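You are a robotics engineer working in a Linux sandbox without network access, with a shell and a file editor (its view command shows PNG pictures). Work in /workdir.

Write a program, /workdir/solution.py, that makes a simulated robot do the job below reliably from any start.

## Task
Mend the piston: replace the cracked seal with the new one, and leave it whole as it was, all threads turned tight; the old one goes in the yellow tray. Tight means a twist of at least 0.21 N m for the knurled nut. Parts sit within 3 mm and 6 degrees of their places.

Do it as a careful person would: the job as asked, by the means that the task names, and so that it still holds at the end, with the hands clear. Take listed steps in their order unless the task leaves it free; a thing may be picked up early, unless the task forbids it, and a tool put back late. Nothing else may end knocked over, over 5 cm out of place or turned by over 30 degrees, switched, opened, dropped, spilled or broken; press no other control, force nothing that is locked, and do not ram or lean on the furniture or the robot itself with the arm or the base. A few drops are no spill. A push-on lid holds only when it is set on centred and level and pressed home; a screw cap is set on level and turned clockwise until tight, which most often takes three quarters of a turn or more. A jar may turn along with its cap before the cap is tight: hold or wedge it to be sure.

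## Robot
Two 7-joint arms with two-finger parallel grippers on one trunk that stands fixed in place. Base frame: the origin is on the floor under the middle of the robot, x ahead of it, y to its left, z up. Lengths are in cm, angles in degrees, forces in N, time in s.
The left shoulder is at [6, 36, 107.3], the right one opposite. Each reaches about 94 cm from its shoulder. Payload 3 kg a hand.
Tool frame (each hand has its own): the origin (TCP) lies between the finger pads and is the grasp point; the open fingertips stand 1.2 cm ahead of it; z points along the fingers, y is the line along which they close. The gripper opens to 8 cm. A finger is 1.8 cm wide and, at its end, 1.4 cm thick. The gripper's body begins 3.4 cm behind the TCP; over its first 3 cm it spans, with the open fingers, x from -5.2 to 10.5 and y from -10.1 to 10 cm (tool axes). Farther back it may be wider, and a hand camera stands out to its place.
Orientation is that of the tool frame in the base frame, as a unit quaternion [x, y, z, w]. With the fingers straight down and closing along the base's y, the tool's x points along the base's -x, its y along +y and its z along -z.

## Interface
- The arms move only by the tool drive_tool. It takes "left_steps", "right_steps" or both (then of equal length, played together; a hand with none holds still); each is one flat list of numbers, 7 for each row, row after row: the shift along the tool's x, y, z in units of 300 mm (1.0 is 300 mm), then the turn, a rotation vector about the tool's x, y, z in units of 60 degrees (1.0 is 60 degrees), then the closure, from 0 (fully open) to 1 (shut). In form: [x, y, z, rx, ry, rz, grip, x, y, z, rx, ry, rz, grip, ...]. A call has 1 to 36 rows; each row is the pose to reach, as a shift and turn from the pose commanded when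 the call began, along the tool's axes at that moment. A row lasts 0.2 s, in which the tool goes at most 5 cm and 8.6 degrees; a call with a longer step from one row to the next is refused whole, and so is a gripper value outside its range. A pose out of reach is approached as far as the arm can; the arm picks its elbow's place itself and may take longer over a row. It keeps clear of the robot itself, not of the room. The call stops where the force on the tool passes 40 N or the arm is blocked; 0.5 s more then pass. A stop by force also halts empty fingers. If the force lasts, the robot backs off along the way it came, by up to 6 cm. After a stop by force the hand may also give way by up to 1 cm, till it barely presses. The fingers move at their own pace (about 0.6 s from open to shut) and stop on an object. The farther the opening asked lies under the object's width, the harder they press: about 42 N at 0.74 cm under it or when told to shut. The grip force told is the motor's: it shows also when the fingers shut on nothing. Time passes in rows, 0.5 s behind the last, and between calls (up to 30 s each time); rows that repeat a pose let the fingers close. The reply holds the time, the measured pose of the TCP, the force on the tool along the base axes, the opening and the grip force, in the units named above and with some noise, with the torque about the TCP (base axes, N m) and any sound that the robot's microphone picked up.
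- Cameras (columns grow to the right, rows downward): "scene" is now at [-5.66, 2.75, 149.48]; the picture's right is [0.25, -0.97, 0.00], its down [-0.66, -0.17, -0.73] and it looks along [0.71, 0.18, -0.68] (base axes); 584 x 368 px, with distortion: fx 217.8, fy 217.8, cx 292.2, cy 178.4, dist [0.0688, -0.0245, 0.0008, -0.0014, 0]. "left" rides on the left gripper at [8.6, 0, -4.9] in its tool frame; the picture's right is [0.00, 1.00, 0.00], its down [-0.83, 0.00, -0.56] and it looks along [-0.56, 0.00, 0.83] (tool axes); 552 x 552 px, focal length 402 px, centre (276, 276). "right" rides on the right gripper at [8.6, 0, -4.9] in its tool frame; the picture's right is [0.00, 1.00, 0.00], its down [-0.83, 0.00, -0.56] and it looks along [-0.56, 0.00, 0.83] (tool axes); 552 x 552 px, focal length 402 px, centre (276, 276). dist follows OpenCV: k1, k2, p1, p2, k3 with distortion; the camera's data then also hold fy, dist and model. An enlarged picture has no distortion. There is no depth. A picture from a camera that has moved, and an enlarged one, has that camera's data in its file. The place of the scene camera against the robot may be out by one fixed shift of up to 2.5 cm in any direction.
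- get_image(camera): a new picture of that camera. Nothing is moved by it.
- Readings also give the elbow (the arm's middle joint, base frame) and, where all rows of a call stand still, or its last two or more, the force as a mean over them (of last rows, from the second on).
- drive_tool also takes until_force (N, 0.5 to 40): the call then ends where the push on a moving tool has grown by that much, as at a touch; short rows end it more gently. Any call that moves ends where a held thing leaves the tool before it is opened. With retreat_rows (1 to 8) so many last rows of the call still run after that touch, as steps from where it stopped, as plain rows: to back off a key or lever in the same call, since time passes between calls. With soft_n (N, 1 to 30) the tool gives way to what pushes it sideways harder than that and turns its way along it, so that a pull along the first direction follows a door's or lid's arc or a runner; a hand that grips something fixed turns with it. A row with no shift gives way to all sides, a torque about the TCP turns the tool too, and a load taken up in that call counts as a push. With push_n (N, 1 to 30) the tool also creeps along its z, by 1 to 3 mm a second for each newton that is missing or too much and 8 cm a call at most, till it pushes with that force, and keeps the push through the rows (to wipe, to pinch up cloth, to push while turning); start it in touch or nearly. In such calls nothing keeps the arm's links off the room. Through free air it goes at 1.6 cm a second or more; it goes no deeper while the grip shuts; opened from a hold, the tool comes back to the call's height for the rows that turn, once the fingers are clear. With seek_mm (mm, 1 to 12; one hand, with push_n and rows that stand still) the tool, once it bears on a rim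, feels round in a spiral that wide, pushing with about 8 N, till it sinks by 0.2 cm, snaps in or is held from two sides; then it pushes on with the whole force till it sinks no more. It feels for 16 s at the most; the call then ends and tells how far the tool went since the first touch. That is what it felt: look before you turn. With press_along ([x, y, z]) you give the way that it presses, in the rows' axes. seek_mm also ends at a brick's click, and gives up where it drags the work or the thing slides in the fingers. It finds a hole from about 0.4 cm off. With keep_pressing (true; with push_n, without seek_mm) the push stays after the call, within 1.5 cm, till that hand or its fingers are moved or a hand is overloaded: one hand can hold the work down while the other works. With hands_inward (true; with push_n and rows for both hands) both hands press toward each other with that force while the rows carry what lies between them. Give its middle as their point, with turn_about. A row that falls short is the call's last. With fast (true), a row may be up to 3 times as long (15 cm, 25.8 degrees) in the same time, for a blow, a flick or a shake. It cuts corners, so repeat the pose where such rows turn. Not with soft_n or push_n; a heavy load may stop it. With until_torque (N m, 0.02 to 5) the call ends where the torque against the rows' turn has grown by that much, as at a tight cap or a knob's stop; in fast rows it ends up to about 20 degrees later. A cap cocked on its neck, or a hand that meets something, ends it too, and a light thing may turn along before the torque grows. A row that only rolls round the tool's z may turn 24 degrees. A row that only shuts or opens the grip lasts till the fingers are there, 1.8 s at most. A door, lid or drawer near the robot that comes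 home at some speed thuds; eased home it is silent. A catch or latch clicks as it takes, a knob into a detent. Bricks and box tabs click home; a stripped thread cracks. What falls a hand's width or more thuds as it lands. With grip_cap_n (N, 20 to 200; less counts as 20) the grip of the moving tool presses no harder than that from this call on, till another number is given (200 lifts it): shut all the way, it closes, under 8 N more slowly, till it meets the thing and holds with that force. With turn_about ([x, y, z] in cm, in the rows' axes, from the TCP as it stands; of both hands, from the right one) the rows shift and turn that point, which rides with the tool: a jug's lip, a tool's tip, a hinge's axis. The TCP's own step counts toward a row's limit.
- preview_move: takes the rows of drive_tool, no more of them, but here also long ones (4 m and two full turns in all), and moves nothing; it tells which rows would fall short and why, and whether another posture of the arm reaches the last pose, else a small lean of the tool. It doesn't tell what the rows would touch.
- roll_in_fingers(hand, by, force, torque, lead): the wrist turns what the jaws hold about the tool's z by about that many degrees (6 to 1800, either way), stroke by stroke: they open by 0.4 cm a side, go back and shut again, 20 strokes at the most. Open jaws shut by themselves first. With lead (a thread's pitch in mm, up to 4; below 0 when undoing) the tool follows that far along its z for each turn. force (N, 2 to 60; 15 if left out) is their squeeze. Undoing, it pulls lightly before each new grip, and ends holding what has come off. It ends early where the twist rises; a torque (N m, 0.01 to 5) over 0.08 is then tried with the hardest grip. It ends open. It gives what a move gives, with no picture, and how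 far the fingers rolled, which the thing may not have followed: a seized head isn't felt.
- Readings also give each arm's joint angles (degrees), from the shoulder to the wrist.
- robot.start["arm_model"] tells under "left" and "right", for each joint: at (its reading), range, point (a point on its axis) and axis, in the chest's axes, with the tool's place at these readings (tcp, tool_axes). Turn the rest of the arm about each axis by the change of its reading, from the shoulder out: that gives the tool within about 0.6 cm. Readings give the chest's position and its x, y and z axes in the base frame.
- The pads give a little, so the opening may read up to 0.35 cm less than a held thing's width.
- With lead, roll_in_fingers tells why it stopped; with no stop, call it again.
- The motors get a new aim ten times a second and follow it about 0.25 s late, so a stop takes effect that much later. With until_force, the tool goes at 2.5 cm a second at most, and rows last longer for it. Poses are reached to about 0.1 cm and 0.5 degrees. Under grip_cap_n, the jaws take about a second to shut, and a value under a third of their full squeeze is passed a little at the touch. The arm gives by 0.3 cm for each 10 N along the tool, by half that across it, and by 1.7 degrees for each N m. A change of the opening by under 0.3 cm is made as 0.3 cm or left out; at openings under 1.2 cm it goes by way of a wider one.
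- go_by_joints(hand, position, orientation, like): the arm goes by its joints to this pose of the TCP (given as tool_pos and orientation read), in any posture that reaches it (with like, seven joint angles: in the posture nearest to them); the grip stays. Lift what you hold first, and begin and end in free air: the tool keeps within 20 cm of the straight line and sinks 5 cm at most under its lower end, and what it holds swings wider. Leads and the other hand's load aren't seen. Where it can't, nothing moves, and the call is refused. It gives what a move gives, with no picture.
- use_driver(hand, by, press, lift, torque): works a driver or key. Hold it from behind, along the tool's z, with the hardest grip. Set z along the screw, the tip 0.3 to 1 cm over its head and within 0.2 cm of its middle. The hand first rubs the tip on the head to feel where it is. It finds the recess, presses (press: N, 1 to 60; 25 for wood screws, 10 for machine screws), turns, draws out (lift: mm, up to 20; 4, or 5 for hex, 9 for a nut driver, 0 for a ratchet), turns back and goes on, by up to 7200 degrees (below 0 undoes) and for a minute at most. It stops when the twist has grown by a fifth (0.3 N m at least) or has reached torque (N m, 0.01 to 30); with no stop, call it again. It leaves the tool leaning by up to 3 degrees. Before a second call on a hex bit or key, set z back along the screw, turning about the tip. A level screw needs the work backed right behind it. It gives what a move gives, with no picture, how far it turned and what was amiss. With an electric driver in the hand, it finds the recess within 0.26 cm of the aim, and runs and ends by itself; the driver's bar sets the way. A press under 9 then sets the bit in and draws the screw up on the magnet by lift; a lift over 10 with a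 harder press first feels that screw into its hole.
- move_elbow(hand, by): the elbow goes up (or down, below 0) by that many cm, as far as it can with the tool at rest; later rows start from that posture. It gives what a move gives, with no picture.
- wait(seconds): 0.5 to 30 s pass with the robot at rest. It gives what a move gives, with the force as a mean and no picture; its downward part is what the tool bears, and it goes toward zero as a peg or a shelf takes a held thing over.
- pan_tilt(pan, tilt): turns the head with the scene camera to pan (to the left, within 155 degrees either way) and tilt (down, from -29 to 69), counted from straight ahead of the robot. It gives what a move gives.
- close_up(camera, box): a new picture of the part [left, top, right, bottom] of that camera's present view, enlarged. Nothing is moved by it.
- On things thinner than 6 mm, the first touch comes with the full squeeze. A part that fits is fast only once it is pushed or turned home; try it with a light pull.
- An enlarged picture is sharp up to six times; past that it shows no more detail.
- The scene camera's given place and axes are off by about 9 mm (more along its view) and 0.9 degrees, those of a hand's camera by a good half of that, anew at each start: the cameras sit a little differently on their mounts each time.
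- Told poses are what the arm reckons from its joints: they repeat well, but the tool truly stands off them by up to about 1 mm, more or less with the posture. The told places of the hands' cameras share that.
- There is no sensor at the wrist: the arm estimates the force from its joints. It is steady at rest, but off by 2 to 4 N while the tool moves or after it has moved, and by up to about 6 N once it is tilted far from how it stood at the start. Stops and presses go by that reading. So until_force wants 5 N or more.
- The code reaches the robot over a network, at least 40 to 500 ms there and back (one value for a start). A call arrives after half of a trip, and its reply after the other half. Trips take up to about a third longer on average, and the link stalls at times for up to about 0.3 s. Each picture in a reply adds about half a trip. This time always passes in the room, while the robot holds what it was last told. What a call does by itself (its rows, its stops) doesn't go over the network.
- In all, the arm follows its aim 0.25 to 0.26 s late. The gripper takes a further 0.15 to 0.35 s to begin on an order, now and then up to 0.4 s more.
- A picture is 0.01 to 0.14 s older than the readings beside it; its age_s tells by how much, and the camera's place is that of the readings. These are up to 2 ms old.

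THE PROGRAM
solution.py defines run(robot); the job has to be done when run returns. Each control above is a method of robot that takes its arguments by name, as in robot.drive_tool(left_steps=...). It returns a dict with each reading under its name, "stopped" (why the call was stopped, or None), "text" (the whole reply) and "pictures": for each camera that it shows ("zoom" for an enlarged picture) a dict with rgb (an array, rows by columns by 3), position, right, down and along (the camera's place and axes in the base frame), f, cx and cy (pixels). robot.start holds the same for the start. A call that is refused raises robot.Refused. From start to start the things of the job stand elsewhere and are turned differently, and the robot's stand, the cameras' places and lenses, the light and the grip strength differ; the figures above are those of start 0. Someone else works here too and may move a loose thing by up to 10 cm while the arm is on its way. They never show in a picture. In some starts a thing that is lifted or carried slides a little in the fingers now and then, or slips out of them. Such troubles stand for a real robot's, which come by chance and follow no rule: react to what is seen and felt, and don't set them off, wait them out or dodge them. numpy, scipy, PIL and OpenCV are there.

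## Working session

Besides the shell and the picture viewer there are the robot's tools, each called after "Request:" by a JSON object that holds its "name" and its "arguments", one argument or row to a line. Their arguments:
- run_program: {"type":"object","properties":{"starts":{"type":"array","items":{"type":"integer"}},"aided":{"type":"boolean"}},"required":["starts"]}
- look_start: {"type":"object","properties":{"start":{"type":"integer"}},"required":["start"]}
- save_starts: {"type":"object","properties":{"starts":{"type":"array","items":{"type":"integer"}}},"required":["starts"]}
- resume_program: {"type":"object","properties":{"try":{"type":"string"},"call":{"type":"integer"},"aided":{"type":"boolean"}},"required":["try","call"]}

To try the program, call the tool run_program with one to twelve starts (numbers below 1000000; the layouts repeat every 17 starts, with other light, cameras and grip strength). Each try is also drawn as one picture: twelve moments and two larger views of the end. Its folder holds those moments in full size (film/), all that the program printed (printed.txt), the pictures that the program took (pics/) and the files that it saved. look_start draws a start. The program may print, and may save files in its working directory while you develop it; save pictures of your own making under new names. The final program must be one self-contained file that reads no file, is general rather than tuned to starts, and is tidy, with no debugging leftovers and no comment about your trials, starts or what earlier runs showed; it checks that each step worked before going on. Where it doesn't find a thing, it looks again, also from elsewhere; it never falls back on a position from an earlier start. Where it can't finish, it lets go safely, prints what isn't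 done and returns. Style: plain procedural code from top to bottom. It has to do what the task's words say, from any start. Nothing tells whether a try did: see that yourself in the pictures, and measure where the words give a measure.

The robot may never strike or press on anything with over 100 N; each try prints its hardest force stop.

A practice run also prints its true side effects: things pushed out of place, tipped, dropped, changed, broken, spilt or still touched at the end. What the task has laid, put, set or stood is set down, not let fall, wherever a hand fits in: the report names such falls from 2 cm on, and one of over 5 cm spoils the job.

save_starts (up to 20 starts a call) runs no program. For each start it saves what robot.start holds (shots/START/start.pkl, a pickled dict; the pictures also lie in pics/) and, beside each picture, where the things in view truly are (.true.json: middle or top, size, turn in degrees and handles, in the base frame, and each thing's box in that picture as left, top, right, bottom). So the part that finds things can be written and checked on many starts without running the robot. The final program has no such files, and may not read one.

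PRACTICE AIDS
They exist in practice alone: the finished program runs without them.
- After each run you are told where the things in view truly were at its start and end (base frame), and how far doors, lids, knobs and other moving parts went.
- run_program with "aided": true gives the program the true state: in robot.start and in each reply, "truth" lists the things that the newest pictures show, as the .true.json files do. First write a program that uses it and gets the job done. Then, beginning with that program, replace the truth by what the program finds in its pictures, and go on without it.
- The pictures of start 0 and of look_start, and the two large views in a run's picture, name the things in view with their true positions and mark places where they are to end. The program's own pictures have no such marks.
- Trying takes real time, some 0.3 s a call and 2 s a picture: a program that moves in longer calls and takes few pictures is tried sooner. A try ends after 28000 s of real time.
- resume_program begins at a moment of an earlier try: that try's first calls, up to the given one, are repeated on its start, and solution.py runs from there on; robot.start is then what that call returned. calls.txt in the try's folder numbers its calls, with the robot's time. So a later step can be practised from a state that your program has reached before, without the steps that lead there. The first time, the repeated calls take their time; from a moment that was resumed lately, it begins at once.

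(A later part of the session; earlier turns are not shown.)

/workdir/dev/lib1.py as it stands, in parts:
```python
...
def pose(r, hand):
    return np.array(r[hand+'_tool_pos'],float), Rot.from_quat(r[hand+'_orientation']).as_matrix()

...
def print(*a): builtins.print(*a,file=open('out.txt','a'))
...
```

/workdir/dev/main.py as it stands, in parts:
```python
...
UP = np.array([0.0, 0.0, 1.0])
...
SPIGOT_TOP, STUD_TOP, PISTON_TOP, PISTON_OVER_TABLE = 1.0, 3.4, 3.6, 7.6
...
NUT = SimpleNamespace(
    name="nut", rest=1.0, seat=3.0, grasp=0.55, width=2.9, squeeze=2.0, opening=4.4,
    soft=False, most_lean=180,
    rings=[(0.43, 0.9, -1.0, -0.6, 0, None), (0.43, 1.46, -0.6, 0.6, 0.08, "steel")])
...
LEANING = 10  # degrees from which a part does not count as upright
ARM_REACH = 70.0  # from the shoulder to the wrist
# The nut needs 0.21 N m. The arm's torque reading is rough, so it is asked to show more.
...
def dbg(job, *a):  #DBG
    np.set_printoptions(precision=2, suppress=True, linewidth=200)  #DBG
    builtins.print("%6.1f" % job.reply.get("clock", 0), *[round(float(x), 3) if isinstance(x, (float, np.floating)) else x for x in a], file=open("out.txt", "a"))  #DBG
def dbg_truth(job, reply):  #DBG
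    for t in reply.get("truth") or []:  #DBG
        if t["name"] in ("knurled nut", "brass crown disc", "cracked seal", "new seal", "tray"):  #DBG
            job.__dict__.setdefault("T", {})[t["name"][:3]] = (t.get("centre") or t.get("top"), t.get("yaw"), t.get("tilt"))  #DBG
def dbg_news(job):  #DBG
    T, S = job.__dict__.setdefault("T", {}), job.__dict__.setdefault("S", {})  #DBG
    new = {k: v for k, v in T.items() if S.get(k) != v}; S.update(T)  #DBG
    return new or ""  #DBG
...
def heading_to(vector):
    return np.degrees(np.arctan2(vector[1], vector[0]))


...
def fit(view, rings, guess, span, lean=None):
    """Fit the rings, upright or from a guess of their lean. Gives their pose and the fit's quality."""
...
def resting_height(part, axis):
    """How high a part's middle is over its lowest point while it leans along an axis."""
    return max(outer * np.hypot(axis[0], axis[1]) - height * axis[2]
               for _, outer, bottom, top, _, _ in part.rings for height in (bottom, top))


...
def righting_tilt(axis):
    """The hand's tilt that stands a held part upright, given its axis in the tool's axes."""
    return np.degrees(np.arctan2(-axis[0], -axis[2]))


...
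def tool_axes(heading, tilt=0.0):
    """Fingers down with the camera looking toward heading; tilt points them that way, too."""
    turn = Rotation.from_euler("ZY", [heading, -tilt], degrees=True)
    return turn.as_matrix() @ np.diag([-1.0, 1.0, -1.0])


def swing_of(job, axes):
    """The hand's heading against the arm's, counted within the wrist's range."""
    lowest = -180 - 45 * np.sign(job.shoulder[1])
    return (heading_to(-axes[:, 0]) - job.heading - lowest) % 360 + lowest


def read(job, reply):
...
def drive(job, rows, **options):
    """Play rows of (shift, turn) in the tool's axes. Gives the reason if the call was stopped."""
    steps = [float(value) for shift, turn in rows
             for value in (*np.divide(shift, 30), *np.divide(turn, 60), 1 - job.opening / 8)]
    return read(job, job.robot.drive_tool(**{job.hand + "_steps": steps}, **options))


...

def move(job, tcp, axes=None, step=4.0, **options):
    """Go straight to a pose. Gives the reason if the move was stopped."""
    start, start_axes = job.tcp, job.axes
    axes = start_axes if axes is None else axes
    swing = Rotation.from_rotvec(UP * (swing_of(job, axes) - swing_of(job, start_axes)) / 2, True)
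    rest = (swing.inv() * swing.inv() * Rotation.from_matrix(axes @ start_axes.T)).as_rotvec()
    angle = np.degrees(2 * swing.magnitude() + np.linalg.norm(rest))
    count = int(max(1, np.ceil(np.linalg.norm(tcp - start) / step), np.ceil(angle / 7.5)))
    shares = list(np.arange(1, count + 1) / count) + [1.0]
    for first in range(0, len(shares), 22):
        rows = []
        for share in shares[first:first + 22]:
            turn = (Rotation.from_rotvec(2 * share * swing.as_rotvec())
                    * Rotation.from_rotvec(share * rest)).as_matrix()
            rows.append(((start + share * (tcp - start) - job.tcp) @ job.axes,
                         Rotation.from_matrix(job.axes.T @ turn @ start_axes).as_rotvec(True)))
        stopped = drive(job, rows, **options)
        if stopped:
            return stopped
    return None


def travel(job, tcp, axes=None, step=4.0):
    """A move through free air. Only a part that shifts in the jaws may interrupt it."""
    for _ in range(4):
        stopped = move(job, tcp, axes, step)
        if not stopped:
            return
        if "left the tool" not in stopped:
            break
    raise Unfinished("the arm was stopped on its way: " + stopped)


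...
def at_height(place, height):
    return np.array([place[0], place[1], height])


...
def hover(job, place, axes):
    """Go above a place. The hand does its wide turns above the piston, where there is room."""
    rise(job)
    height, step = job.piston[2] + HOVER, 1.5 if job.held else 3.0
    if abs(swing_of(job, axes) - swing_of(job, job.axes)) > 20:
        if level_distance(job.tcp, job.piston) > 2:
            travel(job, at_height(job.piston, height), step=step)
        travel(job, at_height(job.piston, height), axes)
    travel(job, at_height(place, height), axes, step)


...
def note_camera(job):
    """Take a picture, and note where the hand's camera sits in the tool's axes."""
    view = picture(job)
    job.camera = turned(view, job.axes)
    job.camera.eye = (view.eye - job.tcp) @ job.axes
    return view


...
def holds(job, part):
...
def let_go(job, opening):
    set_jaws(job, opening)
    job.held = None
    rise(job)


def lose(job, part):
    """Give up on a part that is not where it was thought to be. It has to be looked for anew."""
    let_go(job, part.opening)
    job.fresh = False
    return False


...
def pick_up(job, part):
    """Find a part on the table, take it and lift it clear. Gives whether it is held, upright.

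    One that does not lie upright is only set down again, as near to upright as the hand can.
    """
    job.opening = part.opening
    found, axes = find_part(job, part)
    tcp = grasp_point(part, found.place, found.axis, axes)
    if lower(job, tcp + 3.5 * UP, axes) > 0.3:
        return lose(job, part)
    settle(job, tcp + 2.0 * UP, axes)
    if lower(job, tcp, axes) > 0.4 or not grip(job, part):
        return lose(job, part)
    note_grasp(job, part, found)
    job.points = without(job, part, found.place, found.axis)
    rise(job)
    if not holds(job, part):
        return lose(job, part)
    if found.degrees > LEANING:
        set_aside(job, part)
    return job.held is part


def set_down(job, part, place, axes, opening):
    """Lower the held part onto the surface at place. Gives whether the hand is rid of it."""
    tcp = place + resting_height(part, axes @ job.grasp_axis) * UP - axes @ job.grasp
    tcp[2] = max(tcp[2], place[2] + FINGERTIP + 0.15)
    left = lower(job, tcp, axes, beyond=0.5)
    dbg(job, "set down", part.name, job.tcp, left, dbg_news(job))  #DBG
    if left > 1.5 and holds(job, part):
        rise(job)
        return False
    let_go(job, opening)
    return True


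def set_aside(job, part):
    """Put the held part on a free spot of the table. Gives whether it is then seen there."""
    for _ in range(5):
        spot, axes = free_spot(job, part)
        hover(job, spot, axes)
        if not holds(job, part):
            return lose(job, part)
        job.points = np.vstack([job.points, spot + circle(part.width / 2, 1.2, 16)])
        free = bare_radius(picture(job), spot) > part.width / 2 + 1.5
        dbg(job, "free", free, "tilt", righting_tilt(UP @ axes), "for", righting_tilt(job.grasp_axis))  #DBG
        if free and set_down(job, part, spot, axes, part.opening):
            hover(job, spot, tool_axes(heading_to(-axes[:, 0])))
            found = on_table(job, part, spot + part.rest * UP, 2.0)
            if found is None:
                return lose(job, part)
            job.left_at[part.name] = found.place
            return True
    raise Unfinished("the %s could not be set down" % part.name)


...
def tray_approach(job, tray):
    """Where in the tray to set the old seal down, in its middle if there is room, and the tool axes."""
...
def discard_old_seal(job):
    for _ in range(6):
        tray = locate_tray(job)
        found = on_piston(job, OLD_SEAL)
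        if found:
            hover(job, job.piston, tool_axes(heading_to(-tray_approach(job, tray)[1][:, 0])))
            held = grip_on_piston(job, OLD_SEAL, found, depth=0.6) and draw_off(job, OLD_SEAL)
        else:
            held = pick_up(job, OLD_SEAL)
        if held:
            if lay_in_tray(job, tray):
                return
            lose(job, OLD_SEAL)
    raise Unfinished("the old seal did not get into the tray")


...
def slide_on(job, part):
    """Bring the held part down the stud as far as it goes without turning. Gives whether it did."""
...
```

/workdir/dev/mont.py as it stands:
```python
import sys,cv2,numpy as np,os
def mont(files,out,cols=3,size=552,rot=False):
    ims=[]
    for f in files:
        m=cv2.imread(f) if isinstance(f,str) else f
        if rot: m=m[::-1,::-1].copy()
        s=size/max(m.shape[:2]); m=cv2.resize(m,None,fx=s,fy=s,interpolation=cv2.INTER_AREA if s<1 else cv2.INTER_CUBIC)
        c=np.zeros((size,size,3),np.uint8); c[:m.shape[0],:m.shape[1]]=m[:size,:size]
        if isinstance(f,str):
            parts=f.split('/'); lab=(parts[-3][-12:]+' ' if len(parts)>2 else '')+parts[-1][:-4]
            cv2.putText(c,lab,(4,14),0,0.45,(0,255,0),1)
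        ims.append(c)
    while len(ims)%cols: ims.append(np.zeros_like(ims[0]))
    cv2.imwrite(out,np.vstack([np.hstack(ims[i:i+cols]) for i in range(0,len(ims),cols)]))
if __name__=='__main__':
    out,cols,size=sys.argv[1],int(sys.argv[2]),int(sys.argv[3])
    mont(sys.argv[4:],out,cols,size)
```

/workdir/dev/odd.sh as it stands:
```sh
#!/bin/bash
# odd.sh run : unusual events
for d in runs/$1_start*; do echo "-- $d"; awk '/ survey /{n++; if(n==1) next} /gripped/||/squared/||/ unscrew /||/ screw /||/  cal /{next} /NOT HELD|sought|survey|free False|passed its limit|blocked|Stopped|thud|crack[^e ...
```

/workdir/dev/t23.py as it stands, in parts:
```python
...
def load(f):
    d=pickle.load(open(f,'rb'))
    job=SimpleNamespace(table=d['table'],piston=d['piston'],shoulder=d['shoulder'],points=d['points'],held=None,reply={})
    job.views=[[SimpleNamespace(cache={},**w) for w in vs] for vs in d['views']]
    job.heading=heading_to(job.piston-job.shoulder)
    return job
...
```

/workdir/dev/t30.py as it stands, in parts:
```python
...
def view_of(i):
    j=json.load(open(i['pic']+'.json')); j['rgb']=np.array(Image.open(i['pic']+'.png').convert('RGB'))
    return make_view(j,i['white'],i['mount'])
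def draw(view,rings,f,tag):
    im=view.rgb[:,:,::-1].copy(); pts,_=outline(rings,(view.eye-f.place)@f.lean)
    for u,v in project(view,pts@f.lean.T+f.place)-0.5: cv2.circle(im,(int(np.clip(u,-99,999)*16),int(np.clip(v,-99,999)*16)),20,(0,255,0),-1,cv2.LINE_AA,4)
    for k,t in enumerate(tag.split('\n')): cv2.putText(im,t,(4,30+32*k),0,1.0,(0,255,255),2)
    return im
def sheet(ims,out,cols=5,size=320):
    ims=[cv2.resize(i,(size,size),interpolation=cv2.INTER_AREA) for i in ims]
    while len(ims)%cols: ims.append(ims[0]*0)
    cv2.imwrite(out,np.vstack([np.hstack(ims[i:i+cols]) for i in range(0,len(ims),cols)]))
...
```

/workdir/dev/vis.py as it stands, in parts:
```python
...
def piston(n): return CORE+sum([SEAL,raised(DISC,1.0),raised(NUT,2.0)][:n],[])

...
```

```bash
cd /workdir; dev/odd.sh 024 170; grep -v " screw \|unscrew\| cal " runs/024_start16/out.txt | cut -c1-190 | sed -n 5,90p
```

```text
-- runs/024_start110
 522.5 tighten 0.45 -0.024 [ 0.   -0.05 -0.07  0.25  0.46  0.56  0.52] {'knu': ([70.0, -21.5, 84.4], -135.0, 0)}
-- runs/024_start122
 502.2 tighten 0.43 -0.044 [ 0.07 -0.06  0.19  0.4   0.46  0.28  0.45  0.52] {'knu': ([70.0, -21.5, 84.4], -99.0, 0)}
-- runs/024_start125
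 460.3 tighten 0.48 -0.062 [0.51 0.54 0.45 0.42] {'knu': ([75.3, 23.7, 84.4], -104.0, 0)}
-- runs/024_start16
 312.7     @ [63.2  21.4  88.25] F [1.1, 0.8, 1.4] Tz 0.01 w 3.04 2.8 ['stopped in row 8 (left hand): the held thing left the tool'] {'new': ([63.2, 21.4, 87.2], -79.0, 1
 313.9     @ [63.21 21.39 88.27] F [1.2, 0.8, 1.6] Tz 0.0 w 3.53 0.1 ['heard: thud'] {'new': ([63.2, 21.4, 74.5], -79.0, 0)}
 316.9 NOT HELD new seal 3.53 0.0
 336.5 survey [68.24 30.75 81.65] 1817 280 
 360.4     @ [63.18 21.35 79.17] F [0.1, 0.6, 0.6] Tz -0.15 w 3.57 3.1 ['stopped in row 3 (left hand): the held thing left the tool'] {'new': ([63.2, 21.4, 78.2], -78.0, 
 620.3 tighten 0.43 0.094 [ 0.23  0.16  0.12  0.04 -0.13 -0.04 -0.1  -0.04  0.1   0.26  0.27  0.47  0.41  0.58] {'knu': ([68.2, 30.8, 84.4], -129.0, 0)}
   0.0 scene [243.39 167.66] [71.   36.25 81.6 ] 0.28
   7.7 sight [69.  30.5 81.6] 0.43 [67.65 31.03 83.68] 0.648 [225. 211. 184.]
   7.7 == measure the piston
  39.3 mount [68.24 30.75 81.67] [-0.25 -0.58  1.58] [ 0.11  0.17 -0.05] 0.562 {'new': ([63.2, 21.4, 74.5], -81.0, 0), 'bra': ([68.2, 30.8, 83.1], -45.0, 0), 'knu': ([68.2, 30.8, 84.4], -45.
  46.2     @ [68.3  30.78 86.45] F [0.4, 1.2, 1.4] Tz -0.01 w 1.57 0.0 ['stopped in row 4 (left hand): the force on the tool changed by as much as was asked'] 
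  46.2 touch [68.3  30.78 86.45] -0.018
  46.2 mount [68.24 30.75 81.65] [-0.25 -0.59  1.6 ] [ 0.11  0.17 -0.05] 0.549 
  47.5 == map the table
  65.3 survey [68.24 30.75 81.65] 1744 298 
  65.3 == take off the nut
  68.0   fit 10 nut [68.22 30.76 84.61] off [-0.02  0.01 -0.54] lean 0.394 q 0.621 
  76.6 gripped nut [68.19 30.75 85.12] 2.94 32.6 
  85.6 gripped nut [68.18 30.77 85.25] 2.87 30.0 
  95.1 gripped nut [68.19 30.75 85.35] 2.94 31.5 
 104.3 gripped nut [68.18 30.7  85.42] 2.83 28.8 
 113.4 gripped nut [68.21 30.83 85.47] 2.94 32.7 
 123.2 gripped nut [68.18 30.77 85.61] 2.87 29.1 {'knu': ([68.2, 30.8, 84.7], -134.0, 0)}
 133.2 gripped nut [68.19 30.7  85.49] 2.94 32.3 
 143.0 gripped nut [68.2  30.77 85.58] 2.87 29.1 {'knu': ([68.2, 30.8, 84.9], -100.0, 0)}
 147.1     @ [68.22 30.78 85.67] F [-0.6, 3.1, 0.1] Tz -0.06 w 2.83 34.7 ['stopped in row 3 (left hand): the force on the tool changed by as much as was asked'] 
 153.8 gripped nut [68.17 30.73 85.76] 2.94 31.5 
 158.1     @ [68.21 30.84 85.86] F [-0.3, 0.8, -0.1] Tz 0.02 w 2.94 31.6 ['stopped in row 3 (left hand): the force on the tool changed by as much as was asked'] 
 164.9 gripped nut [68.19 30.76 85.79] 2.83 28.7 {'knu': ([68.2, 30.8, 85.0], -65.0, 0)}
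 169.1     @ [68.2  30.79 85.88] F [0.4, 2.4, 0.9] Tz 0.12 w 2.83 34.4 ['stopped in row 3 (left hand): the force on the tool changed by as much as was asked'] {'knu': ([68.2, 30.8, 85.1], 13
 175.7 gripped nut [68.21 30.82 85.86] 2.94 32.3 
 181.6 drawn off nut [68.23 30.81 88.32] 2.94 32.2 {'knu': ([68.3, 30.8, 87.5], -28.0, 0)}
 181.6 spot 100 (np.float64(3.72), array([57.74, 29.25, 74.05]), 27, np.float64(2.22))
 195.0 free True tilt -0.093 for -0.093
 204.6     @ [57.76 29.25 75.63] F [0.0, 1.5, 1.4] Tz 0.08 w 2.94 32.0 ['stopped in row 8 (left hand): the force on the tool changed by as much as was asked'] {'knu': ([57.9, 29.2, 74.8], -1
 204.6 set down nut [57.76 29.25 75.63] 0.025 
 209.3   fit 11 nut [57.87 29.22 75.26] off [ 0.13 -0.03  0.21] lean 1.354 q 0.574 
 209.3 == take off the crown disc
 212.4   fit 12 crown disc [68.19 30.72 83.16] off [-0.05 -0.03 -0.49] lean 0.145 q 0.696 
 220.7 gripped crown disc [68.2  30.71 84.08] 3.95 34.5 {'bra': ([68.3, 30.7, 83.1], -46.0, 0), 'cra': ([68.3, 30.7, 82.1], -45.0, 0)}
 223.4 drawn off crown disc [68.22 30.71 88.25] 3.95 34.6 {'bra': ([68.3, 30.7, 87.3], -46.0, 0)}
 223.4 spot 47 (np.float64(3.72), array([60.74, 38.25, 74.05]), -33, np.float64(2.18))
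 232.9 free True tilt 0.36 for 0.36
 242.4     @ [60.78 38.19 75.48] F [1.5, 1.7, 0.8] Tz 0.08 w 3.92 33.9 ['stopped in row 7 (left hand): the force on the tool changed by as much as was asked'] {'bra': ([60.8, 38.2, 74.5], -1
 242.4 set down crown disc [60.78 38.19 75.48] 0.013 
 247.4   fit 13 crown disc [60.78 38.17 74.77] off [ 0.04 -0.08  0.22] lean 0.123 q 0.607 
 247.4 == lay the old seal in the tray
 247.4 tray [77.99 14.5  74.45] 45 0.928 
 250.2   fit 14 old seal [68.27 30.69 82.2 ] off [ 0.03 -0.06 -0.45] lean 0.187 q 0.569 
 250.2 tray plan [77.99 14.5  74.45] 45 room 1.81 (-12, 0)
 263.5 gripped old seal [68.28 30.74 82.46] 4.3 34.6 {'cra': ([68.3, 30.7, 82.2], -45.0, 0)}
 265.7     @ [68.18 30.7  86.24] F [-0.8, 2.2, -0.1] Tz 0.06 w 3.43 4.5 ['stopped in row 8 (left hand): the held thing left the tool'] {'cra': ([68.2, 30.7, 85.8], -45.0, 0)}
 267.7 drawn off old seal [68.27 30.71 88.25] 3.43 4.8 {'cra': ([68.3, 30.7, 87.8], -45.0, 0)}
 267.7 tray plan [77.99 14.5  74.45] 45 room 1.81 (-12, 0)
 271.4 tray seen [78.24 14.5  74.45] 45 0.93 {'cra': ([77.9, 14.5, 87.8], -45.0, 0)}
 281.5     @ [78.35 14.51 75.63] F [0.0, 0.6, 0.9] Tz 0.14 w 3.43 4.4 ['stopped in row 10 (left hand): the force on the tool changed by as much as was asked'] {'cra': ([78.3, 14.5, 75.1], -4
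 281.5 set down old seal [78.35 14.51 75.63] -0.171 
 285.4 in tray [78.24 14.5  74.45] 0.861 [78.49 14.5  74.95] 0.692 -4.573 {'cra': ([78.3, 14.5, 74.9], -45.0, 0)}
 285.4 == fit the new seal
 285.4 find new seal [63.24 21.25 74.55] 0.804 
 285.4 plan new seal [63.24 21.25 74.55] [0. 0. 1.] room 2.199 (50, 0)
 294.2   fit 15 new seal [63.18 21.36 74.73] off [-0.06  0.11  0.18] lean 0.129 q 0.568 
 301.2   fit 16 new seal [63.18 21.36 74.55] off [-0.    0.   -0.18] lean 0.132 q 0.598 
 309.7 gripped new seal [63.18 21.33 75.39] 3.6 2.8 {'new': ([63.2, 21.3, 74.5], -80.0, 0)}
 312.7     @ [63.2  21.4  88.25] F [1.1, 0.8, 1.4] Tz 0.01 w 3.04 2.8 ['stopped in row 8 (left hand): the held thing left the tool'] {'new': ([63.2, 21.4, 87.2], -79.0, 1)}
 313.9     @ [63.21 21.39 88.27] F [1.2, 0.8, 1.6] Tz 0.0 w 3.53 0.1 ['heard: thud'] {'new': ([63.2, 21.4, 74.5], -79.0, 0)}
 316.9 NOT HELD new seal 3.53 0.0
 336.5 squared -27.2 [5.0, 20.2, -0.1, 108.8, 0.1, 50.9, 0.3] [ 0.03  0.   -0.01]
 336.5 survey [68.24 30.75 81.65] 1817 280 
 336.5 find new seal [63.24 21.25 74.55] 0.805 
 336.5 plan new seal [63.24 21.25 74.55] [0. 0. 1.] room 2.199 (50, 0)
 343.0   fit 17 new seal [63.25 21.35 74.74] off [0.01 0.11 0.19] lean 0.127 q 0.567 
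 350.1   fit 18 new seal [63.25 21.35 74.56] off [-0.01 -0.   -0.18] lean 0.147 q 0.59 
 359.2 gripped new seal [63.2  21.31 75.45] 3.64 3.0 {'new': ([63.3, 21.3, 74.5], -78.0, 0)}
 360.4     @ [63.18 21.35 79.17] F [0.1, 0.6, 0.6] Tz -0.15 w 3.57 3.1 ['stopped in row 3 (left hand): the held thing left the tool'] {'new': ([63.2, 21.4, 78.2], -78.0, 0)}
 373.0   fit 19 new seal [68.31 30.72 84.09] off [ 0.02 -0.04 -0.08] lean 0.603 q 0.501 {'new': ([68.3, 30.7, 84.1], -78.0, 0)}
 379.1     @ [68.17 30.75 83.03] F [0.6, 0.6, 1.2] Tz 0.13 w 4.27 35.2 ['stopped in row 9 (left hand): the force on the tool changed by as much as was asked'] {'new': ([68.2, 30.8, 82.1], -7
 379.1 slid new seal [68.17 30.75 83.03] -0.094 
 383.1   fit 20 new seal [68.28 30.76 82.16] off [ 0.04  0.02 -0.5 ] lean 0.031 q 0.557 {'new': ([68.3, 30.8, 82.1], -78.0, 0)}
 383.1 == refit the crown disc
 383.1 plan crown disc [60.78 38.17 74.77] [0. 0. 1.] room 2.082 (-33, 0)
 389.0   fit 21 crown disc [60.8  38.17 74.78] off [0.02 0.   0.01] lean 0.186 q 0.604 
 396.1   fit 22 crown disc [60.79 38.16 74.53] off [-0.01 -0.01 -0.25] lean 0.093 q 0.664 
 405.1 gripped crown disc [60.77 38.09 75.41] 3.92 34.6 {'bra': ([60.8, 38.1, 74.5], -107.0, 0)}
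 410.4   fit 23 crown disc [68.29 30.82 87.38] off [0.04 0.   0.  ] lean 0.075 q 0.715 {'bra': ([68.3, 30.8, 87.4], -107.0, 0)}
 419.3     @ [68.21 30.72 83.99] F [0.1, 1.0, 1.9] Tz 0.19 w 3.88 33.6 ['stopped in row 8 (left hand): the force on the tool changed by as much as was asked'] {'bra': ([68.2, 30.7, 83.1], -1
 419.3 slid crown disc [68.21 30.72 83.99] -0.033 
 423.3   fit 24 crown disc [68.16 30.75 83.17] off [-0.08  0.   -0.48] lean 0.104 q 0.665 
 423.3 == refit and tighten the nut
 423.3 plan nut [57.87 29.22 75.26] [0. 0. 1.] room 1.563 (-3, 0)
 427.8   fit 25 nut [57.9  29.2  75.15] off [ 0.03 -0.02 -0.1 ] lean 1.477 q 0.527 
 435.5   fit 26 nut [57.87 29.25 75.03] off [-0.03  0.05 -0.12] lean 0.365 q 0.657 
```

```bash
cd /workdir && cat > dev/restore.py <<'EOF'
import sys,re,pickle,base64,zlib
# restore.py RUN exp.py : solution.py = main + job rebuilt from that run's log + experiment
run,exp=sys.argv[1:3]
log=open('/workdir/runs/%s/out.txt'%run).read().split('\n')
g=re.findall(r'\[(.*?)\]',[l for l in log if ' mount [' in l][-1])
white=re.findall(r'\[(.*?)\]',[l for l in log if ' sight [' in l][-1])[-1]
hand={'l':'left','r':'right'}[open('/workdir/runs/%s/trace.txt'%run).read().strip().split('\n')[-1].split()[1]]
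f=lambda s:[float(x) for x in s.split()]
head='''
def restore(robot):
    job = SimpleNamespace(robot=robot, reply=robot.start, opening=8.0, heading=0.0, piston=None, mount=np.zeros(6), held=None, first_views=None, fresh=False, left_at={})
    job.hand=%r; job.shoulder=np.array([6,36 if job.hand=="left" else -36,107.3]); job.piston=np.array(%r); job.table=job.piston[2]-PISTON_OVER_TABLE
    job.heading=heading_to(job.piston-job.shoulder); job.white=np.array(%r,np.float32); job.mount=np.r_[%r,np.radians(%r)]
    read(job, robot.wait(seconds=0.5)); job.opening=5.6; job.points=np.zeros((0,3)); note_camera(job)
    try:
        d=pickle.load(open(%r,'rb')); job.first_views=job.views=[[SimpleNamespace(cache={},**w) for w in vs] for vs in d['views']]; job.points=d['points']
    except OSError as e: print('no pickle',e)
    return job
'''%(hand,f(g[0]),f(white),f(g[1]),f(g[2]),'/workdir/runs/%s/survey1.pkl'%run)
open('/workdir/solution.py','w').write(open('/workdir/dev/main.py').read()+head+open(exp).read())
EOF
cat > /tmp/exp.py <<'EOF'
def run(robot):
    job=restore(robot)
    try:
        for _ in range(6):
            if pick_up(job,NUT): break
        print("held",job.held and job.held.name)
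        if job.held: print(slide_on(job,NUT)); let_go(job,NUT.opening)
    except Unfinished as e: print(e)
    dbg_truth(job,robot.get_image(camera=job.hand)); dbg(job,"END",dbg_news(job))
EOF
python dev/restore.py 022_start117 /tmp/exp.py
```

```text
(no output)
```

Request:
{"name": "resume_program", "arguments": {
  "try": "022_start117",
  "call": 119,
  "aided": true
}}

```text
start 117: the program crashed; ended at 262 s after 42 calls; force stops 0; side effects: ps nut is still touched; picture: runs/025_start117/film.png
truly, at the start (base frame, cm): new seal middle [67.9, 20.1, 74.5], turned 132.0 degrees; brass crown disc middle [75.3, 23.7, 83.1], turned -45.0 degrees; knurled nut middle [75.3, 23.7, 84.4], turned -45.0 degrees; cracked seal middle [75.3, 23.7, 82.1], turned -45.0 degrees; tray top [84.0, 6.3, 74.4], turned -59.0 degrees; brass pommel middle [50.1, 31.7, 74.9], turned -45.0 degrees; walnut tamper grip middle [53.0, 37.5, 75.8], turned -45.0 degrees; blue levelling collar middle [59.3, 42.3, 74.5], turned -45.0 degrees; tamping disc middle [65.2, 48.6, 77.7], turned -45.0 degrees; red towel middle [37.5, 63.4, 76.2], its own corners [[34.0, 59.0, 74.3], [45.9, 56.8, 75.3], [45.7, 62.0, 74.3], [27.9, 70.1, 74.3]], 22% lying open
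truly, at the end (base frame, cm): new seal middle [67.9, 20.1, 74.5], turned 132.0 degrees; brass crown disc middle [75.3, 23.7, 83.1], turned -45.0 degrees; knurled nut middle [74.7, 23.1, 88.2], turned 133.0 degrees; cracked seal middle [75.3, 23.7, 82.1], turned -45.0 degrees; tray top [84.0, 6.3, 74.4], turned -59.0 degrees; yellow tray middle [84.0, 6.3, 75.1], turned -59.0 degrees; blue levelling collar middle [59.3, 42.3, 74.5], turned -45.0 degrees; walnut tamper grip middle [53.0, 37.5, 75.8], turned -45.0 degrees; leaflet middle [100.0, 39.2, 87.3], turned -34.0 degrees; brass pommel middle [50.1, 31.7, 74.9], turned -45.0 degrees; door middle [47.5, -54.6, 99.9], turned to 0.0 degrees (shut 0.0, open 100.0)
truly, parts that move: door turns from 0 (shut) to 100 (open) degrees: 0 at the start, 0 to 0 on the way, 0 at the end
Traceback (most recent call last):
  File "solution.py", line 1362, in run
    if pick_up(job,NUT): break
       ~~~~~~~^^^^^^^^^
  File "solution.py", line 1006, in pick_up
    set_aside(job, part)
    ~~~~~~~~~^^^^^^^^^^^
  File "solution.py", line 1027, in set_aside
    hover(job, spot, axes)
    ~~~~~^^^^^^^^^^^^^^^^^
  File "solution.py", line 628, in hover
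    travel(job, at_height(job.piston, height), axes)
    ~~~~~~^^^^^^^^^^^^^^^^^^^^^^^^^^^^^^^^^^^^^^^^^^
  File "solution.py", line 581, in travel
    stopped = move(job, tcp, axes, step)
  File "solution.py", line 572, in move
    stopped = drive(job, rows, **options)
  File "solution.py", line 542, in drive
    return read(job, job.robot.drive_tool(**{job.hand + "_steps": steps}, **options))
                     ~~~~~~~~~~~~~~~~~~~~^^^^^^^^^^^^^^^^^^^^^^^^^^^^^^^^^^^^^^^^^^^
Refused: row 1 steps farther than a row can; nothing moved
```

```bash
cd /workdir && cut -c1-230 runs/025_start117/out.txt; tail -14 runs/025_start117/trace.txt | cut -c1-230; python dev/mont.py /tmp/m.png 4 400 runs/025_start117/fit*.jpg runs/025_start117/film/*1[012].* 2>&1 | tail -1; ls runs/025_start117/film
```

```text
 192.9 squared -28.4 [12.1, 33.9, -2.5, 86.9, 1.5, 59.3, -0.7] [0.04 0.03 0.03]
 192.9 survey [75.31 23.64 81.58] 2086 384 {'new': ([67.9, 20.1, 74.5], 132.0, 0), 'bra': ([75.3, 23.7, 83.1], -45.0, 0), 'knu': ([73.1, 15.3, 74.8], 119.0, 180), 'cra': ([75.3, 23.7, 82.1], -45.0, 0), 'tra': ([84.0, 6.3, 74.4], -
 192.9 find nut [73.06 15.39 74.98] 0.523 
 192.9 plan nut [73.06 15.39 74.98] [0. 0. 1.] room 0.362 (63, 9)
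 203.5   fit 1 nut [73.09 15.28 74.85] off [ 0.03 -0.11 -0.13] lean 3.797 q 0.419 
 215.6   fit 2 nut [73.24 15.44 74.31] off [ 0.15  0.16 -0.54] lean 179.191 q 0.471 
 215.6 plan nut [73.24 15.44 74.31] [ 0.01 -0.01 -1.  ] room 0.288 (43, 32)
 236.4 gripped nut [73.23 15.38 75.49] 2.9 35.6 
 238.6 spot 57 (np.float64(1.67), array([67.81, 29.64, 73.98]), 94, np.float64(1.73))
 252.7 free False tilt -44.0 for -148.38
 252.7 spot 41 (np.float64(1.16), array([60.31, 23.64, 73.98]), -103, np.float64(2.26))
 261.9     @ [75.24 23.67 88.18] F [-0.7, -1.8, -2.3] Tz -0.17 w 2.9 36.0 ['left hand out of reach, approached as far as the arm can: row 6 (row 6: the arm is stretched; short by 0.1 cm and 4.0 degrees)'] {'knu': ([74.7, 23.1, 88.
 223.4 l [75.31 23.55 88.12] sw 43 el [28.0, 23.12, 127.69] [39.8, 38.3, -30.7, 107.6, -18.6, 17.9, 67.8] F [0.1, 0.3, 0.4] T [-0.23, 0.02, 0.05] w 4.42 0.1 
 224.8 l [73.22 15.43 88.16] sw 43 el [26.1, 19.8, 127.28] [48.7, 39.4, -32.2, 105.4, -18.8, 23.7, 75.3] F [-0.7, 0.0, 0.5] T [-0.14, 0.0, 0.29] w 4.42 0.1 
 229.0 l [73.24 15.47 79.73] sw 43 el [28.7, 17.9, 122.29] [47.0, 49.7, -30.8, 102.6, -17.7, 16.8, 78.3] F [-0.6, 0.0, -0.1] T [-0.03, -0.13, 0.33] w 4.42 0.1 
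 230.8 l [73.28 15.46 79.05] sw 43 el [28.88, 17.89, 121.93] [46.5, 50.5, -30.4, 102.3, -17.3, 16.0, 78.4] F [-0.3, -0.7, 0.2] T [-0.04, -0.15, 0.04] w 4.42 0.1 
 232.0 l [73.24 15.45 77.54] sw 43 el [29.3, 17.5, 120.8] [46.6, 52.7, -30.5, 101.3, -17.2, 15.6, 79.1] F [-1.5, 2.4, 0.1] T [-0.25, -0.19, 0.12] w 4.42 0.1 
 233.4 l [73.21 15.43 76.21] sw 43 el [29.6, 17.19, 119.81] [46.4, 54.5, -30.3, 100.4, -16.9, 14.8, 79.6] F [-1.2, -0.3, 2.4] T [-0.19, -0.11, 0.25] w 4.42 0.0 
 235.2 l [73.25 15.39 75.62] sw 43 el [29.79, 17.3, 119.52] [45.9, 55.2, -29.9, 100.0, -16.6, 14.2, 79.7] F [-0.5, -1.2, -0.4] T [-0.06, -0.1, 0.29] w 4.42 0.0 
 236.4 l [73.23 15.38 75.49] sw 43 el [29.9, 17.3, 119.4] [45.9, 55.4, -29.9, 99.9, -16.6, 14.1, 79.7] F [-0.6, -0.3, 0.4] T [-0.11, -0.07, 0.3] w 2.9 35.6 
 238.6 l [73.17 15.42 88.25] sw 43 el [25.99, 19.91, 127.41] [48.7, 39.1, -32.2, 105.8, -18.0, 23.1, 74.2] F [-1.5, 0.1, 0.7] T [-0.26, -0.09, 0.03] w 2.9 35.7 
 246.3 l [75.31 23.64 88.24] sw 43 el [27.91, 23.0, 127.68] [40.4, 38.4, -31.3, 107.6, -17.5, 18.1, 67.1] F [-0.3, 0.1, 0.0] T [-0.19, -0.08, 0.1] w 2.9 36.2 
 250.6 l [75.32 23.61 88.16] sw 94 el [34.01, 36.1, 124.21] [-0.7, 44.3, 1.9, 85.0, 47.7, 65.1, 58.4] F [-2.2, -0.5, 0.1] T [0.01, -0.29, 0.17] w 2.9 35.8 
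 252.7 l [67.73 29.7  88.1 ] sw 94 el [30.01, 38.08, 129.41] [-5.2, 32.8, 0.7, 104.0, 49.3, 63.7, 48.6] F [-0.9, -0.9, -2.1] T [0.1, -0.45, 0.07] w 2.9 35.9 
 259.8 l [75.33 23.54 88.2 ] sw 94 el [34.01, 36.19, 124.21] [-1.2, 44.3, 2.4, 84.9, 47.7, 65.1, 58.3] F [-1.5, -2.2, -2.7] T [0.1, -0.11, 0.14] w 2.9 35.9 
 261.9 l [75.24 23.67 88.18] sw 54 el [38.69, 35.81, 106.91] [-1.2, 76.1, 6.3, 25.9, 26.1, 109.0, 48.1] F [-0.7, -1.8, -2.3] T [0.24, -0.22, -0.17] w 2.9 36.0 
AttributeError: 'NoneType' object has no attribute 'shape'
00_174s.png
01_184s.png
02_184s.png
03_202s.png
04_213s.png
05_213s.png
06_225s.png
07_225s.png
08_239s.png
09_253s.png
10_253s.png
11_262s.png
```

View /tmp/m.png

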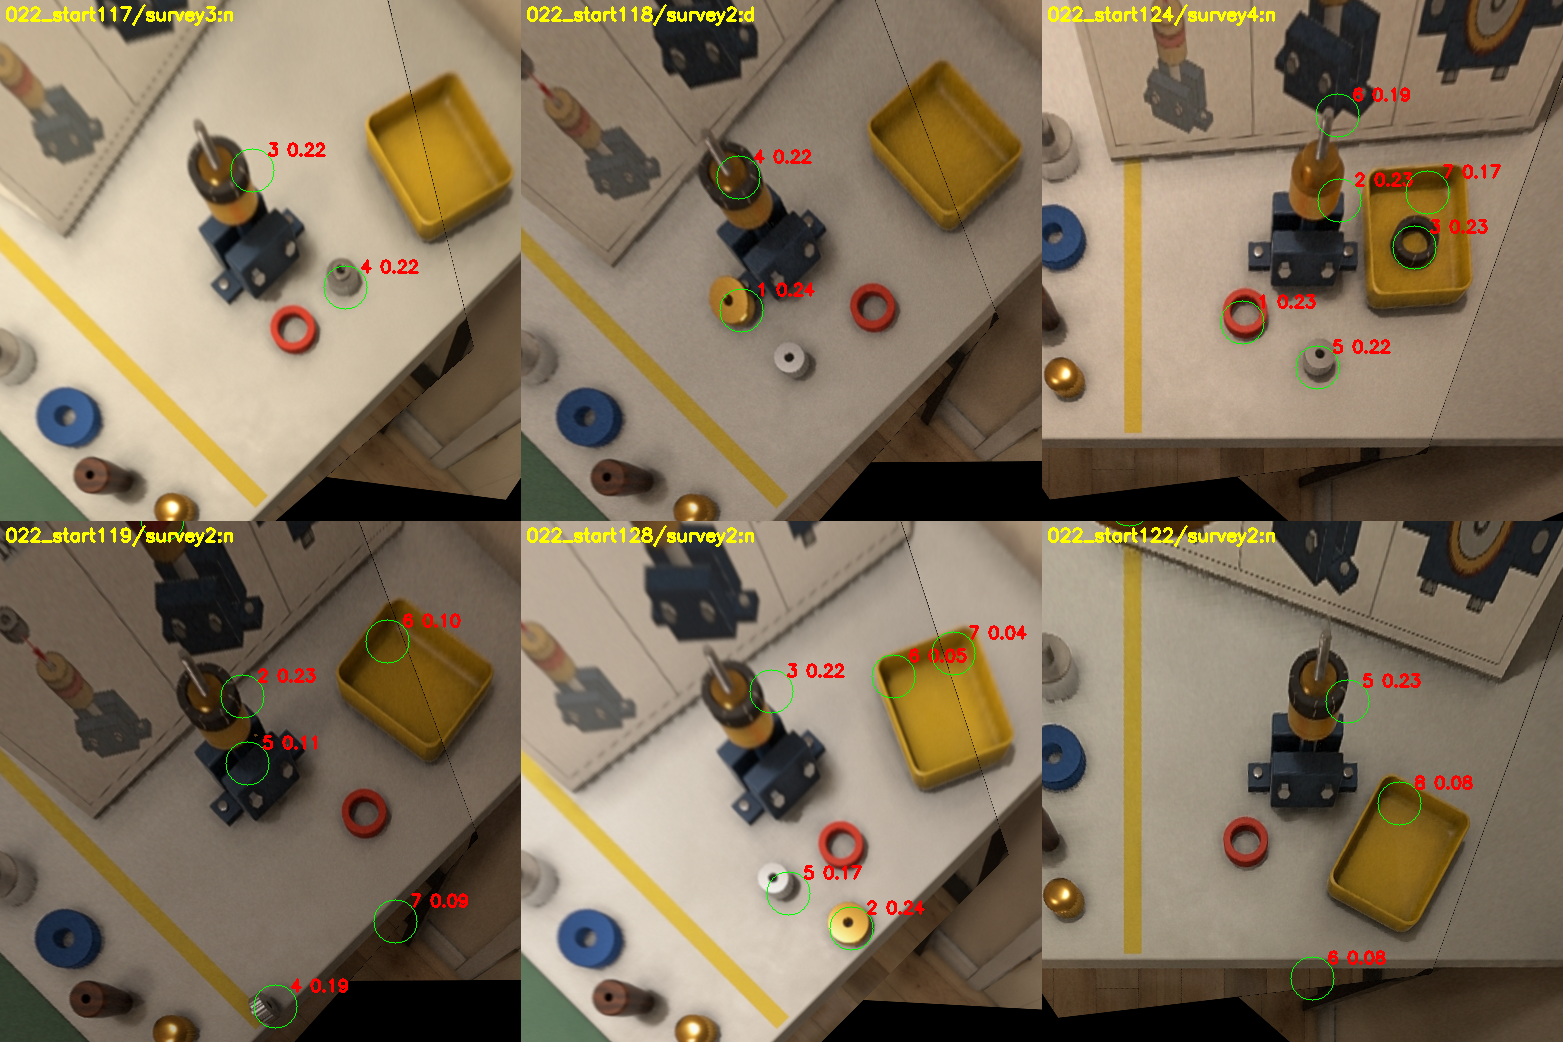

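```bash
cd /workdir && python dev/mont.py /tmp/m.png 3 520 runs/025_start117/fit*.jpg $(ls runs/025_start117/pics/*left.png | tail -1); ls runs/025_start117/pics | tail -5
```

```text
169_zoom.png
173_zoom.json
173_zoom.png
191_left.json
191_left.png
```

View /tmp/m.png

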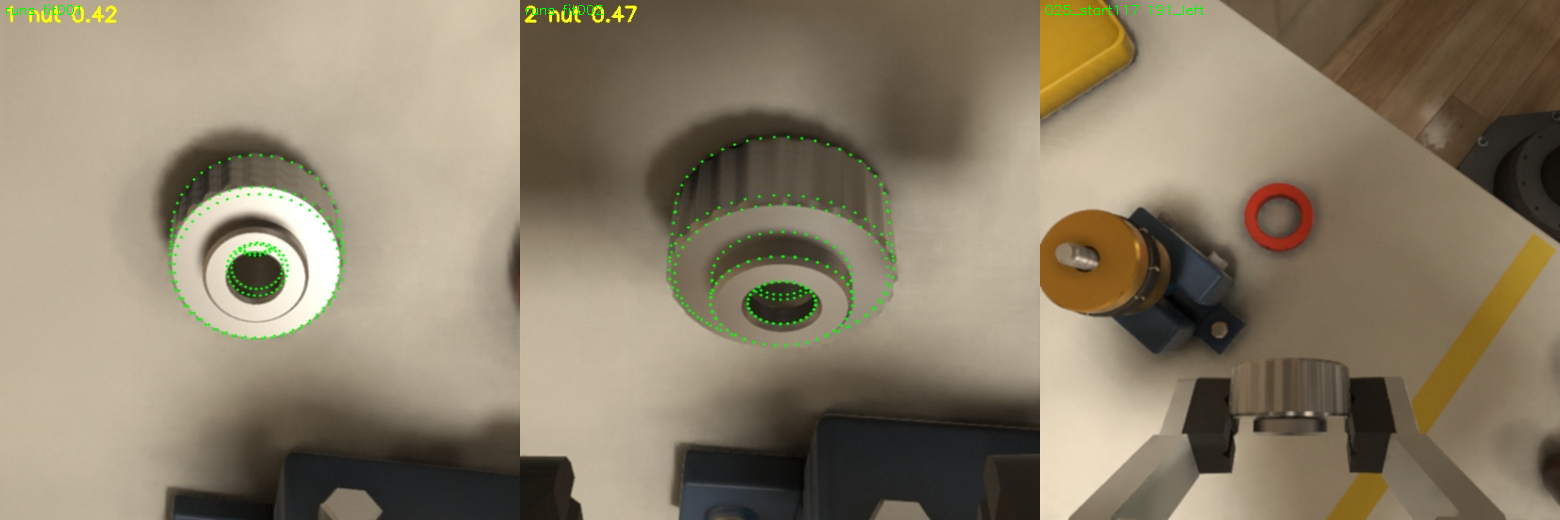

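```bash
cd /workdir && python - <<'EOF'
s=open('dev/main.py').read()
def rep(a,b,n=1):
    global s
    assert s.count(a)==n,(s.count(a),a)
    s=s.replace(a,b)
def between(a,b,new):
    global s
    i=s.index(a); j=s.index(b,i)
    s=s[:i]+new+s[j:]
between('def move(','def travel(','''def move(job, tcp, axes=None, step=4.0, **options):
    """Go straight to a pose. Gives the reason if the move was stopped."""
    axes = job.axes if axes is None else axes
    for _ in range(6):
        swing = np.radians(swing_of(job, axes) - swing_of(job, job.axes)) * UP
        rest = (Rotation.from_rotvec(-swing) * Rotation.from_matrix(axes @ job.axes.T)).as_rotvec()
        angle = np.degrees(np.linalg.norm(swing) + np.linalg.norm(rest))
        count = int(max(1, np.ceil(np.linalg.norm(tcp - job.tcp) / step), np.ceil(angle / 7.5)))
        rows = []
        for row in range(min(count + 1, MOST_ROWS)):
            share = min(1, (row + 1) / count)
            turn = Rotation.from_rotvec(share * swing) * Rotation.from_rotvec(share * rest)
            rows.append((share * (tcp - job.tcp) @ job.axes, turn.as_rotvec(True) @ job.axes))
        stopped = drive(job, rows, **options)
        if stopped or count < MOST_ROWS:
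            return stopped
    return "the pose is out of reach"


''')
rep('''ARM_REACH = 70.0''','''MOST_ROWS = 22  # keeps the turn of one call under half a circle
ARM_REACH = 70.0''')
rep('''def swing_of(job, axes):''','''def level(axes):
    return tool_axes(heading_to(-axes[:, 0]))


def swing_of(job, axes):''')
rep('''            travel(job, at_height(job.piston, height), step=step)
        travel(job, at_height(job.piston, height), axes)
''','''            travel(job, at_height(job.piston, height), level(job.axes), step)
        travel(job, at_height(job.piston, height), level(axes))
''')
rep('''        hover(job, spot, axes)
        if not holds(job, part):
            return lose(job, part)
        job.points''','''        hover(job, spot, level(axes))
        if not holds(job, part):
            return lose(job, part)
        job.points''')
rep('''            hover(job, spot, tool_axes(heading_to(-axes[:, 0])))
''','''            hover(job, spot, level(axes))
''')
rep('''    tcp = place + resting_height(part, axes @ job.grasp_axis) * UP - axes @ job.grasp
''','''    tcp = place + resting_height(part, axes @ job.grasp_axis) * UP - axes @ job.grasp
    travel(job, at_height(tcp, job.tcp[2]), axes)
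''')
rep('''    if found.degrees > LEANING:
        set_aside(job, part)''','''    if found.degrees > LEANING or abs(righting_tilt(job.grasp_axis)) > 20:
        set_aside(job, part)''')
rep('''    One that does not lie upright is only set down again, as near to upright as the hand can.''',
'''    A part that lay askew, or had to be taken at a slant, is only set down again on a free spot.''')
rep("tool_axes(heading_to(-tray_approach(job, tray)[1][:, 0]))","level(tray_approach(job, tray)[1])")
open('dev/main.py','w').write(s)
EOF
cat > /tmp/t.py <<'EOF'
import sys; sys.path.insert(0,'dev')
from t30 import *
import glob
i=dict([x for x in items if x['run']=='022_start117'][0])
ims=[]
for rings in ([(0.43, 0.9, -1.0, -0.6, 0, None), (0.43, 1.46, -0.6, 0.6, 0.08, "steel")],
              [(0.43, 0.9, -1.0, -0.52, 0.08, None), (0.43, 1.46, -0.6, 0.6, 0.08, "steel")],
              [(0.43, 0.9, -1.0, -0.55, 0.05, None), (0.43, 1.46, -0.6, 0.6, 0.08, "steel")],
              [(0.43, 0.95, -1.0, -0.55, 0.05, None), (0.43, 1.46, -0.6, 0.6, 0.08, "steel")],):
    NUT.rings=rings
    for pic in ('169','173'):
        i['pic']='runs/025_start117/pics/%s_zoom'%pic; v=view_of(i)
        for lean in (np.eye(3),np.diag([1.,-1,-1])):
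            f=fit(v,rings,np.array([73.1,15.3,74.8]),1.0,lean); print(rings[0],pic,f.place,'%.1f %.2f'%(f.degrees,f.quality))
        ims.append(draw(v,rings,f,'%.2f'%f.quality))
sheet(ims[1::2]+ims[::2],'/tmp/m.png',4,420)
EOF
python /tmp/t.py
```

```text
(0.43, 0.9, -1.0, -0.6, 0, None) 169 [73.02 15.2  74.98] 0.4 0.44
(0.43, 0.9, -1.0, -0.6, 0, None) 169 [73.25 15.42 74.5 ] 178.0 0.46
(0.43, 0.9, -1.0, -0.6, 0, None) 173 [73.43 15.69 74.55] 1.3 0.39
(0.43, 0.9, -1.0, -0.6, 0, None) 173 [73.24 15.46 74.3 ] 179.8 0.47
(0.43, 0.9, -1.0, -0.52, 0.08, None) 169 [73.03 15.2  74.98] 0.5 0.44
(0.43, 0.9, -1.0, -0.52, 0.08, None) 169 [73.14 15.34 74.66] 179.6 0.55
(0.43, 0.9, -1.0, -0.52, 0.08, None) 173 [73.43 15.69 74.55] 1.3 0.39
(0.43, 0.9, -1.0, -0.52, 0.08, None) 173 [73.12 15.3  74.53] 179.5 0.58
(0.43, 0.9, -1.0, -0.55, 0.05, None) 169 [73.03 15.2  74.98] 0.5 0.44
(0.43, 0.9, -1.0, -0.55, 0.05, None) 169 [73.17 15.34 74.64] 178.9 0.57
(0.43, 0.9, -1.0, -0.55, 0.05, None) 173 [73.43 15.69 74.55] 1.3 0.39
(0.43, 0.9, -1.0, -0.55, 0.05, None) 173 [73.11 15.29 74.54] 179.1 0.53
(0.43, 0.95, -1.0, -0.55, 0.05, None) 169 [73.03 15.2  74.98] 0.5 0.44
(0.43, 0.95, -1.0, -0.55, 0.05, None) 169 [73.35 15.61 74.13] 179.1 0.42
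(0.43, 0.95, -1.0, -0.55, 0.05, None) 173 [73.43 15.69 74.55] 1.3 0.39
(0.43, 0.95, -1.0, -0.55, 0.05, None) 173 [73.1  15.29 74.56] 179.0 0.47
```

View /tmp/m.png

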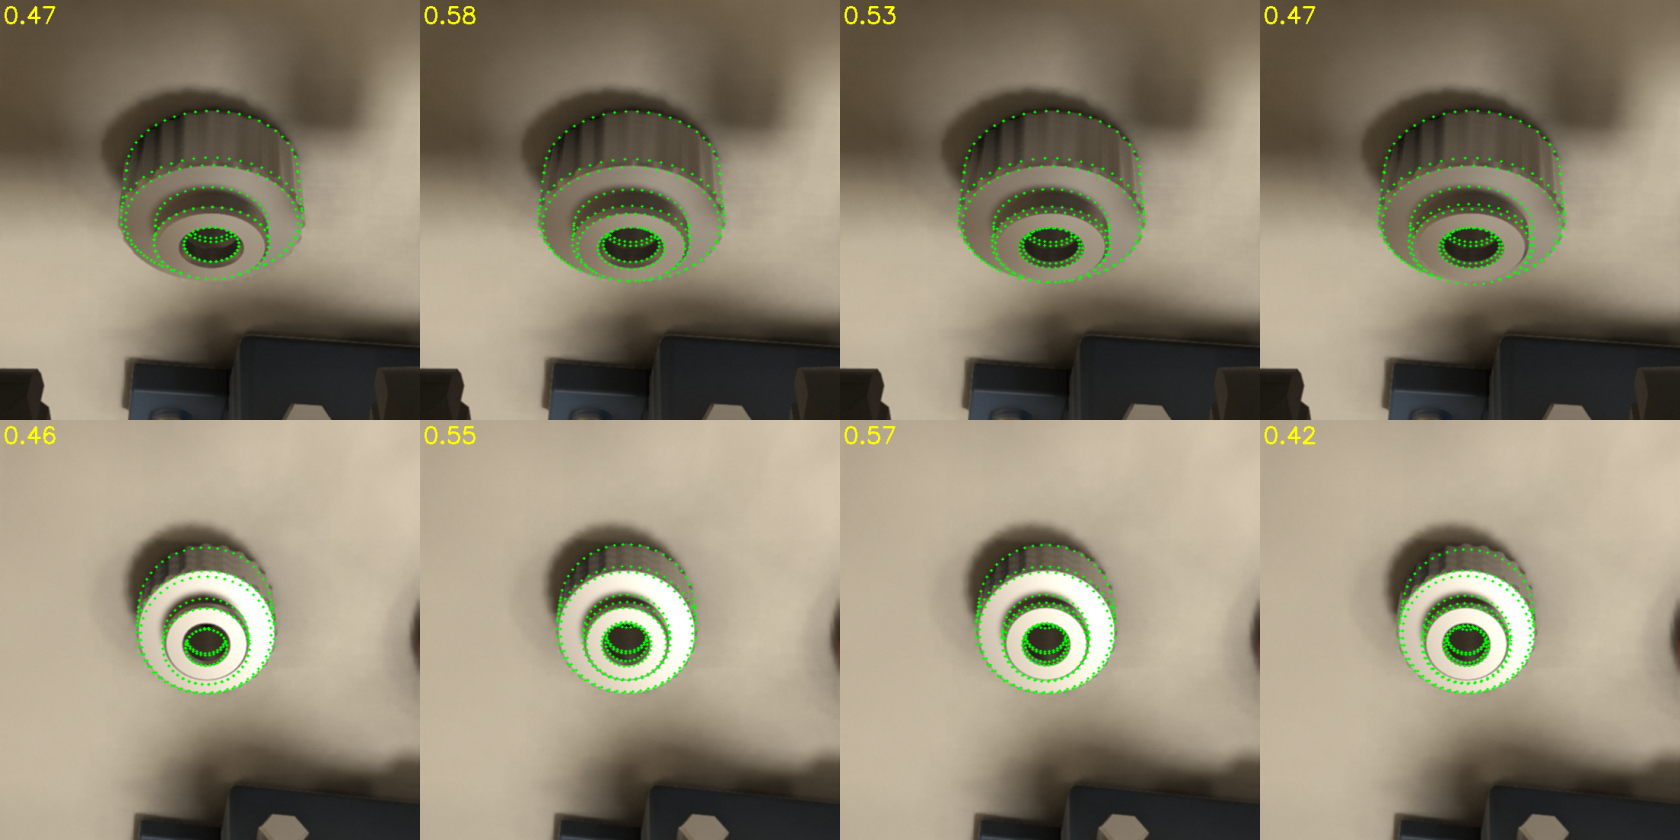

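```bash
cd /workdir && sed -i 's/(0.43, 0.9, -1.0, -0.6, 0, None)/(0.43, 0.9, -1.0, -0.52, 0.08, None)/' dev/main.py && python dev/restore.py 022_start117 /tmp/exp.py
```

```text
(no output)
```

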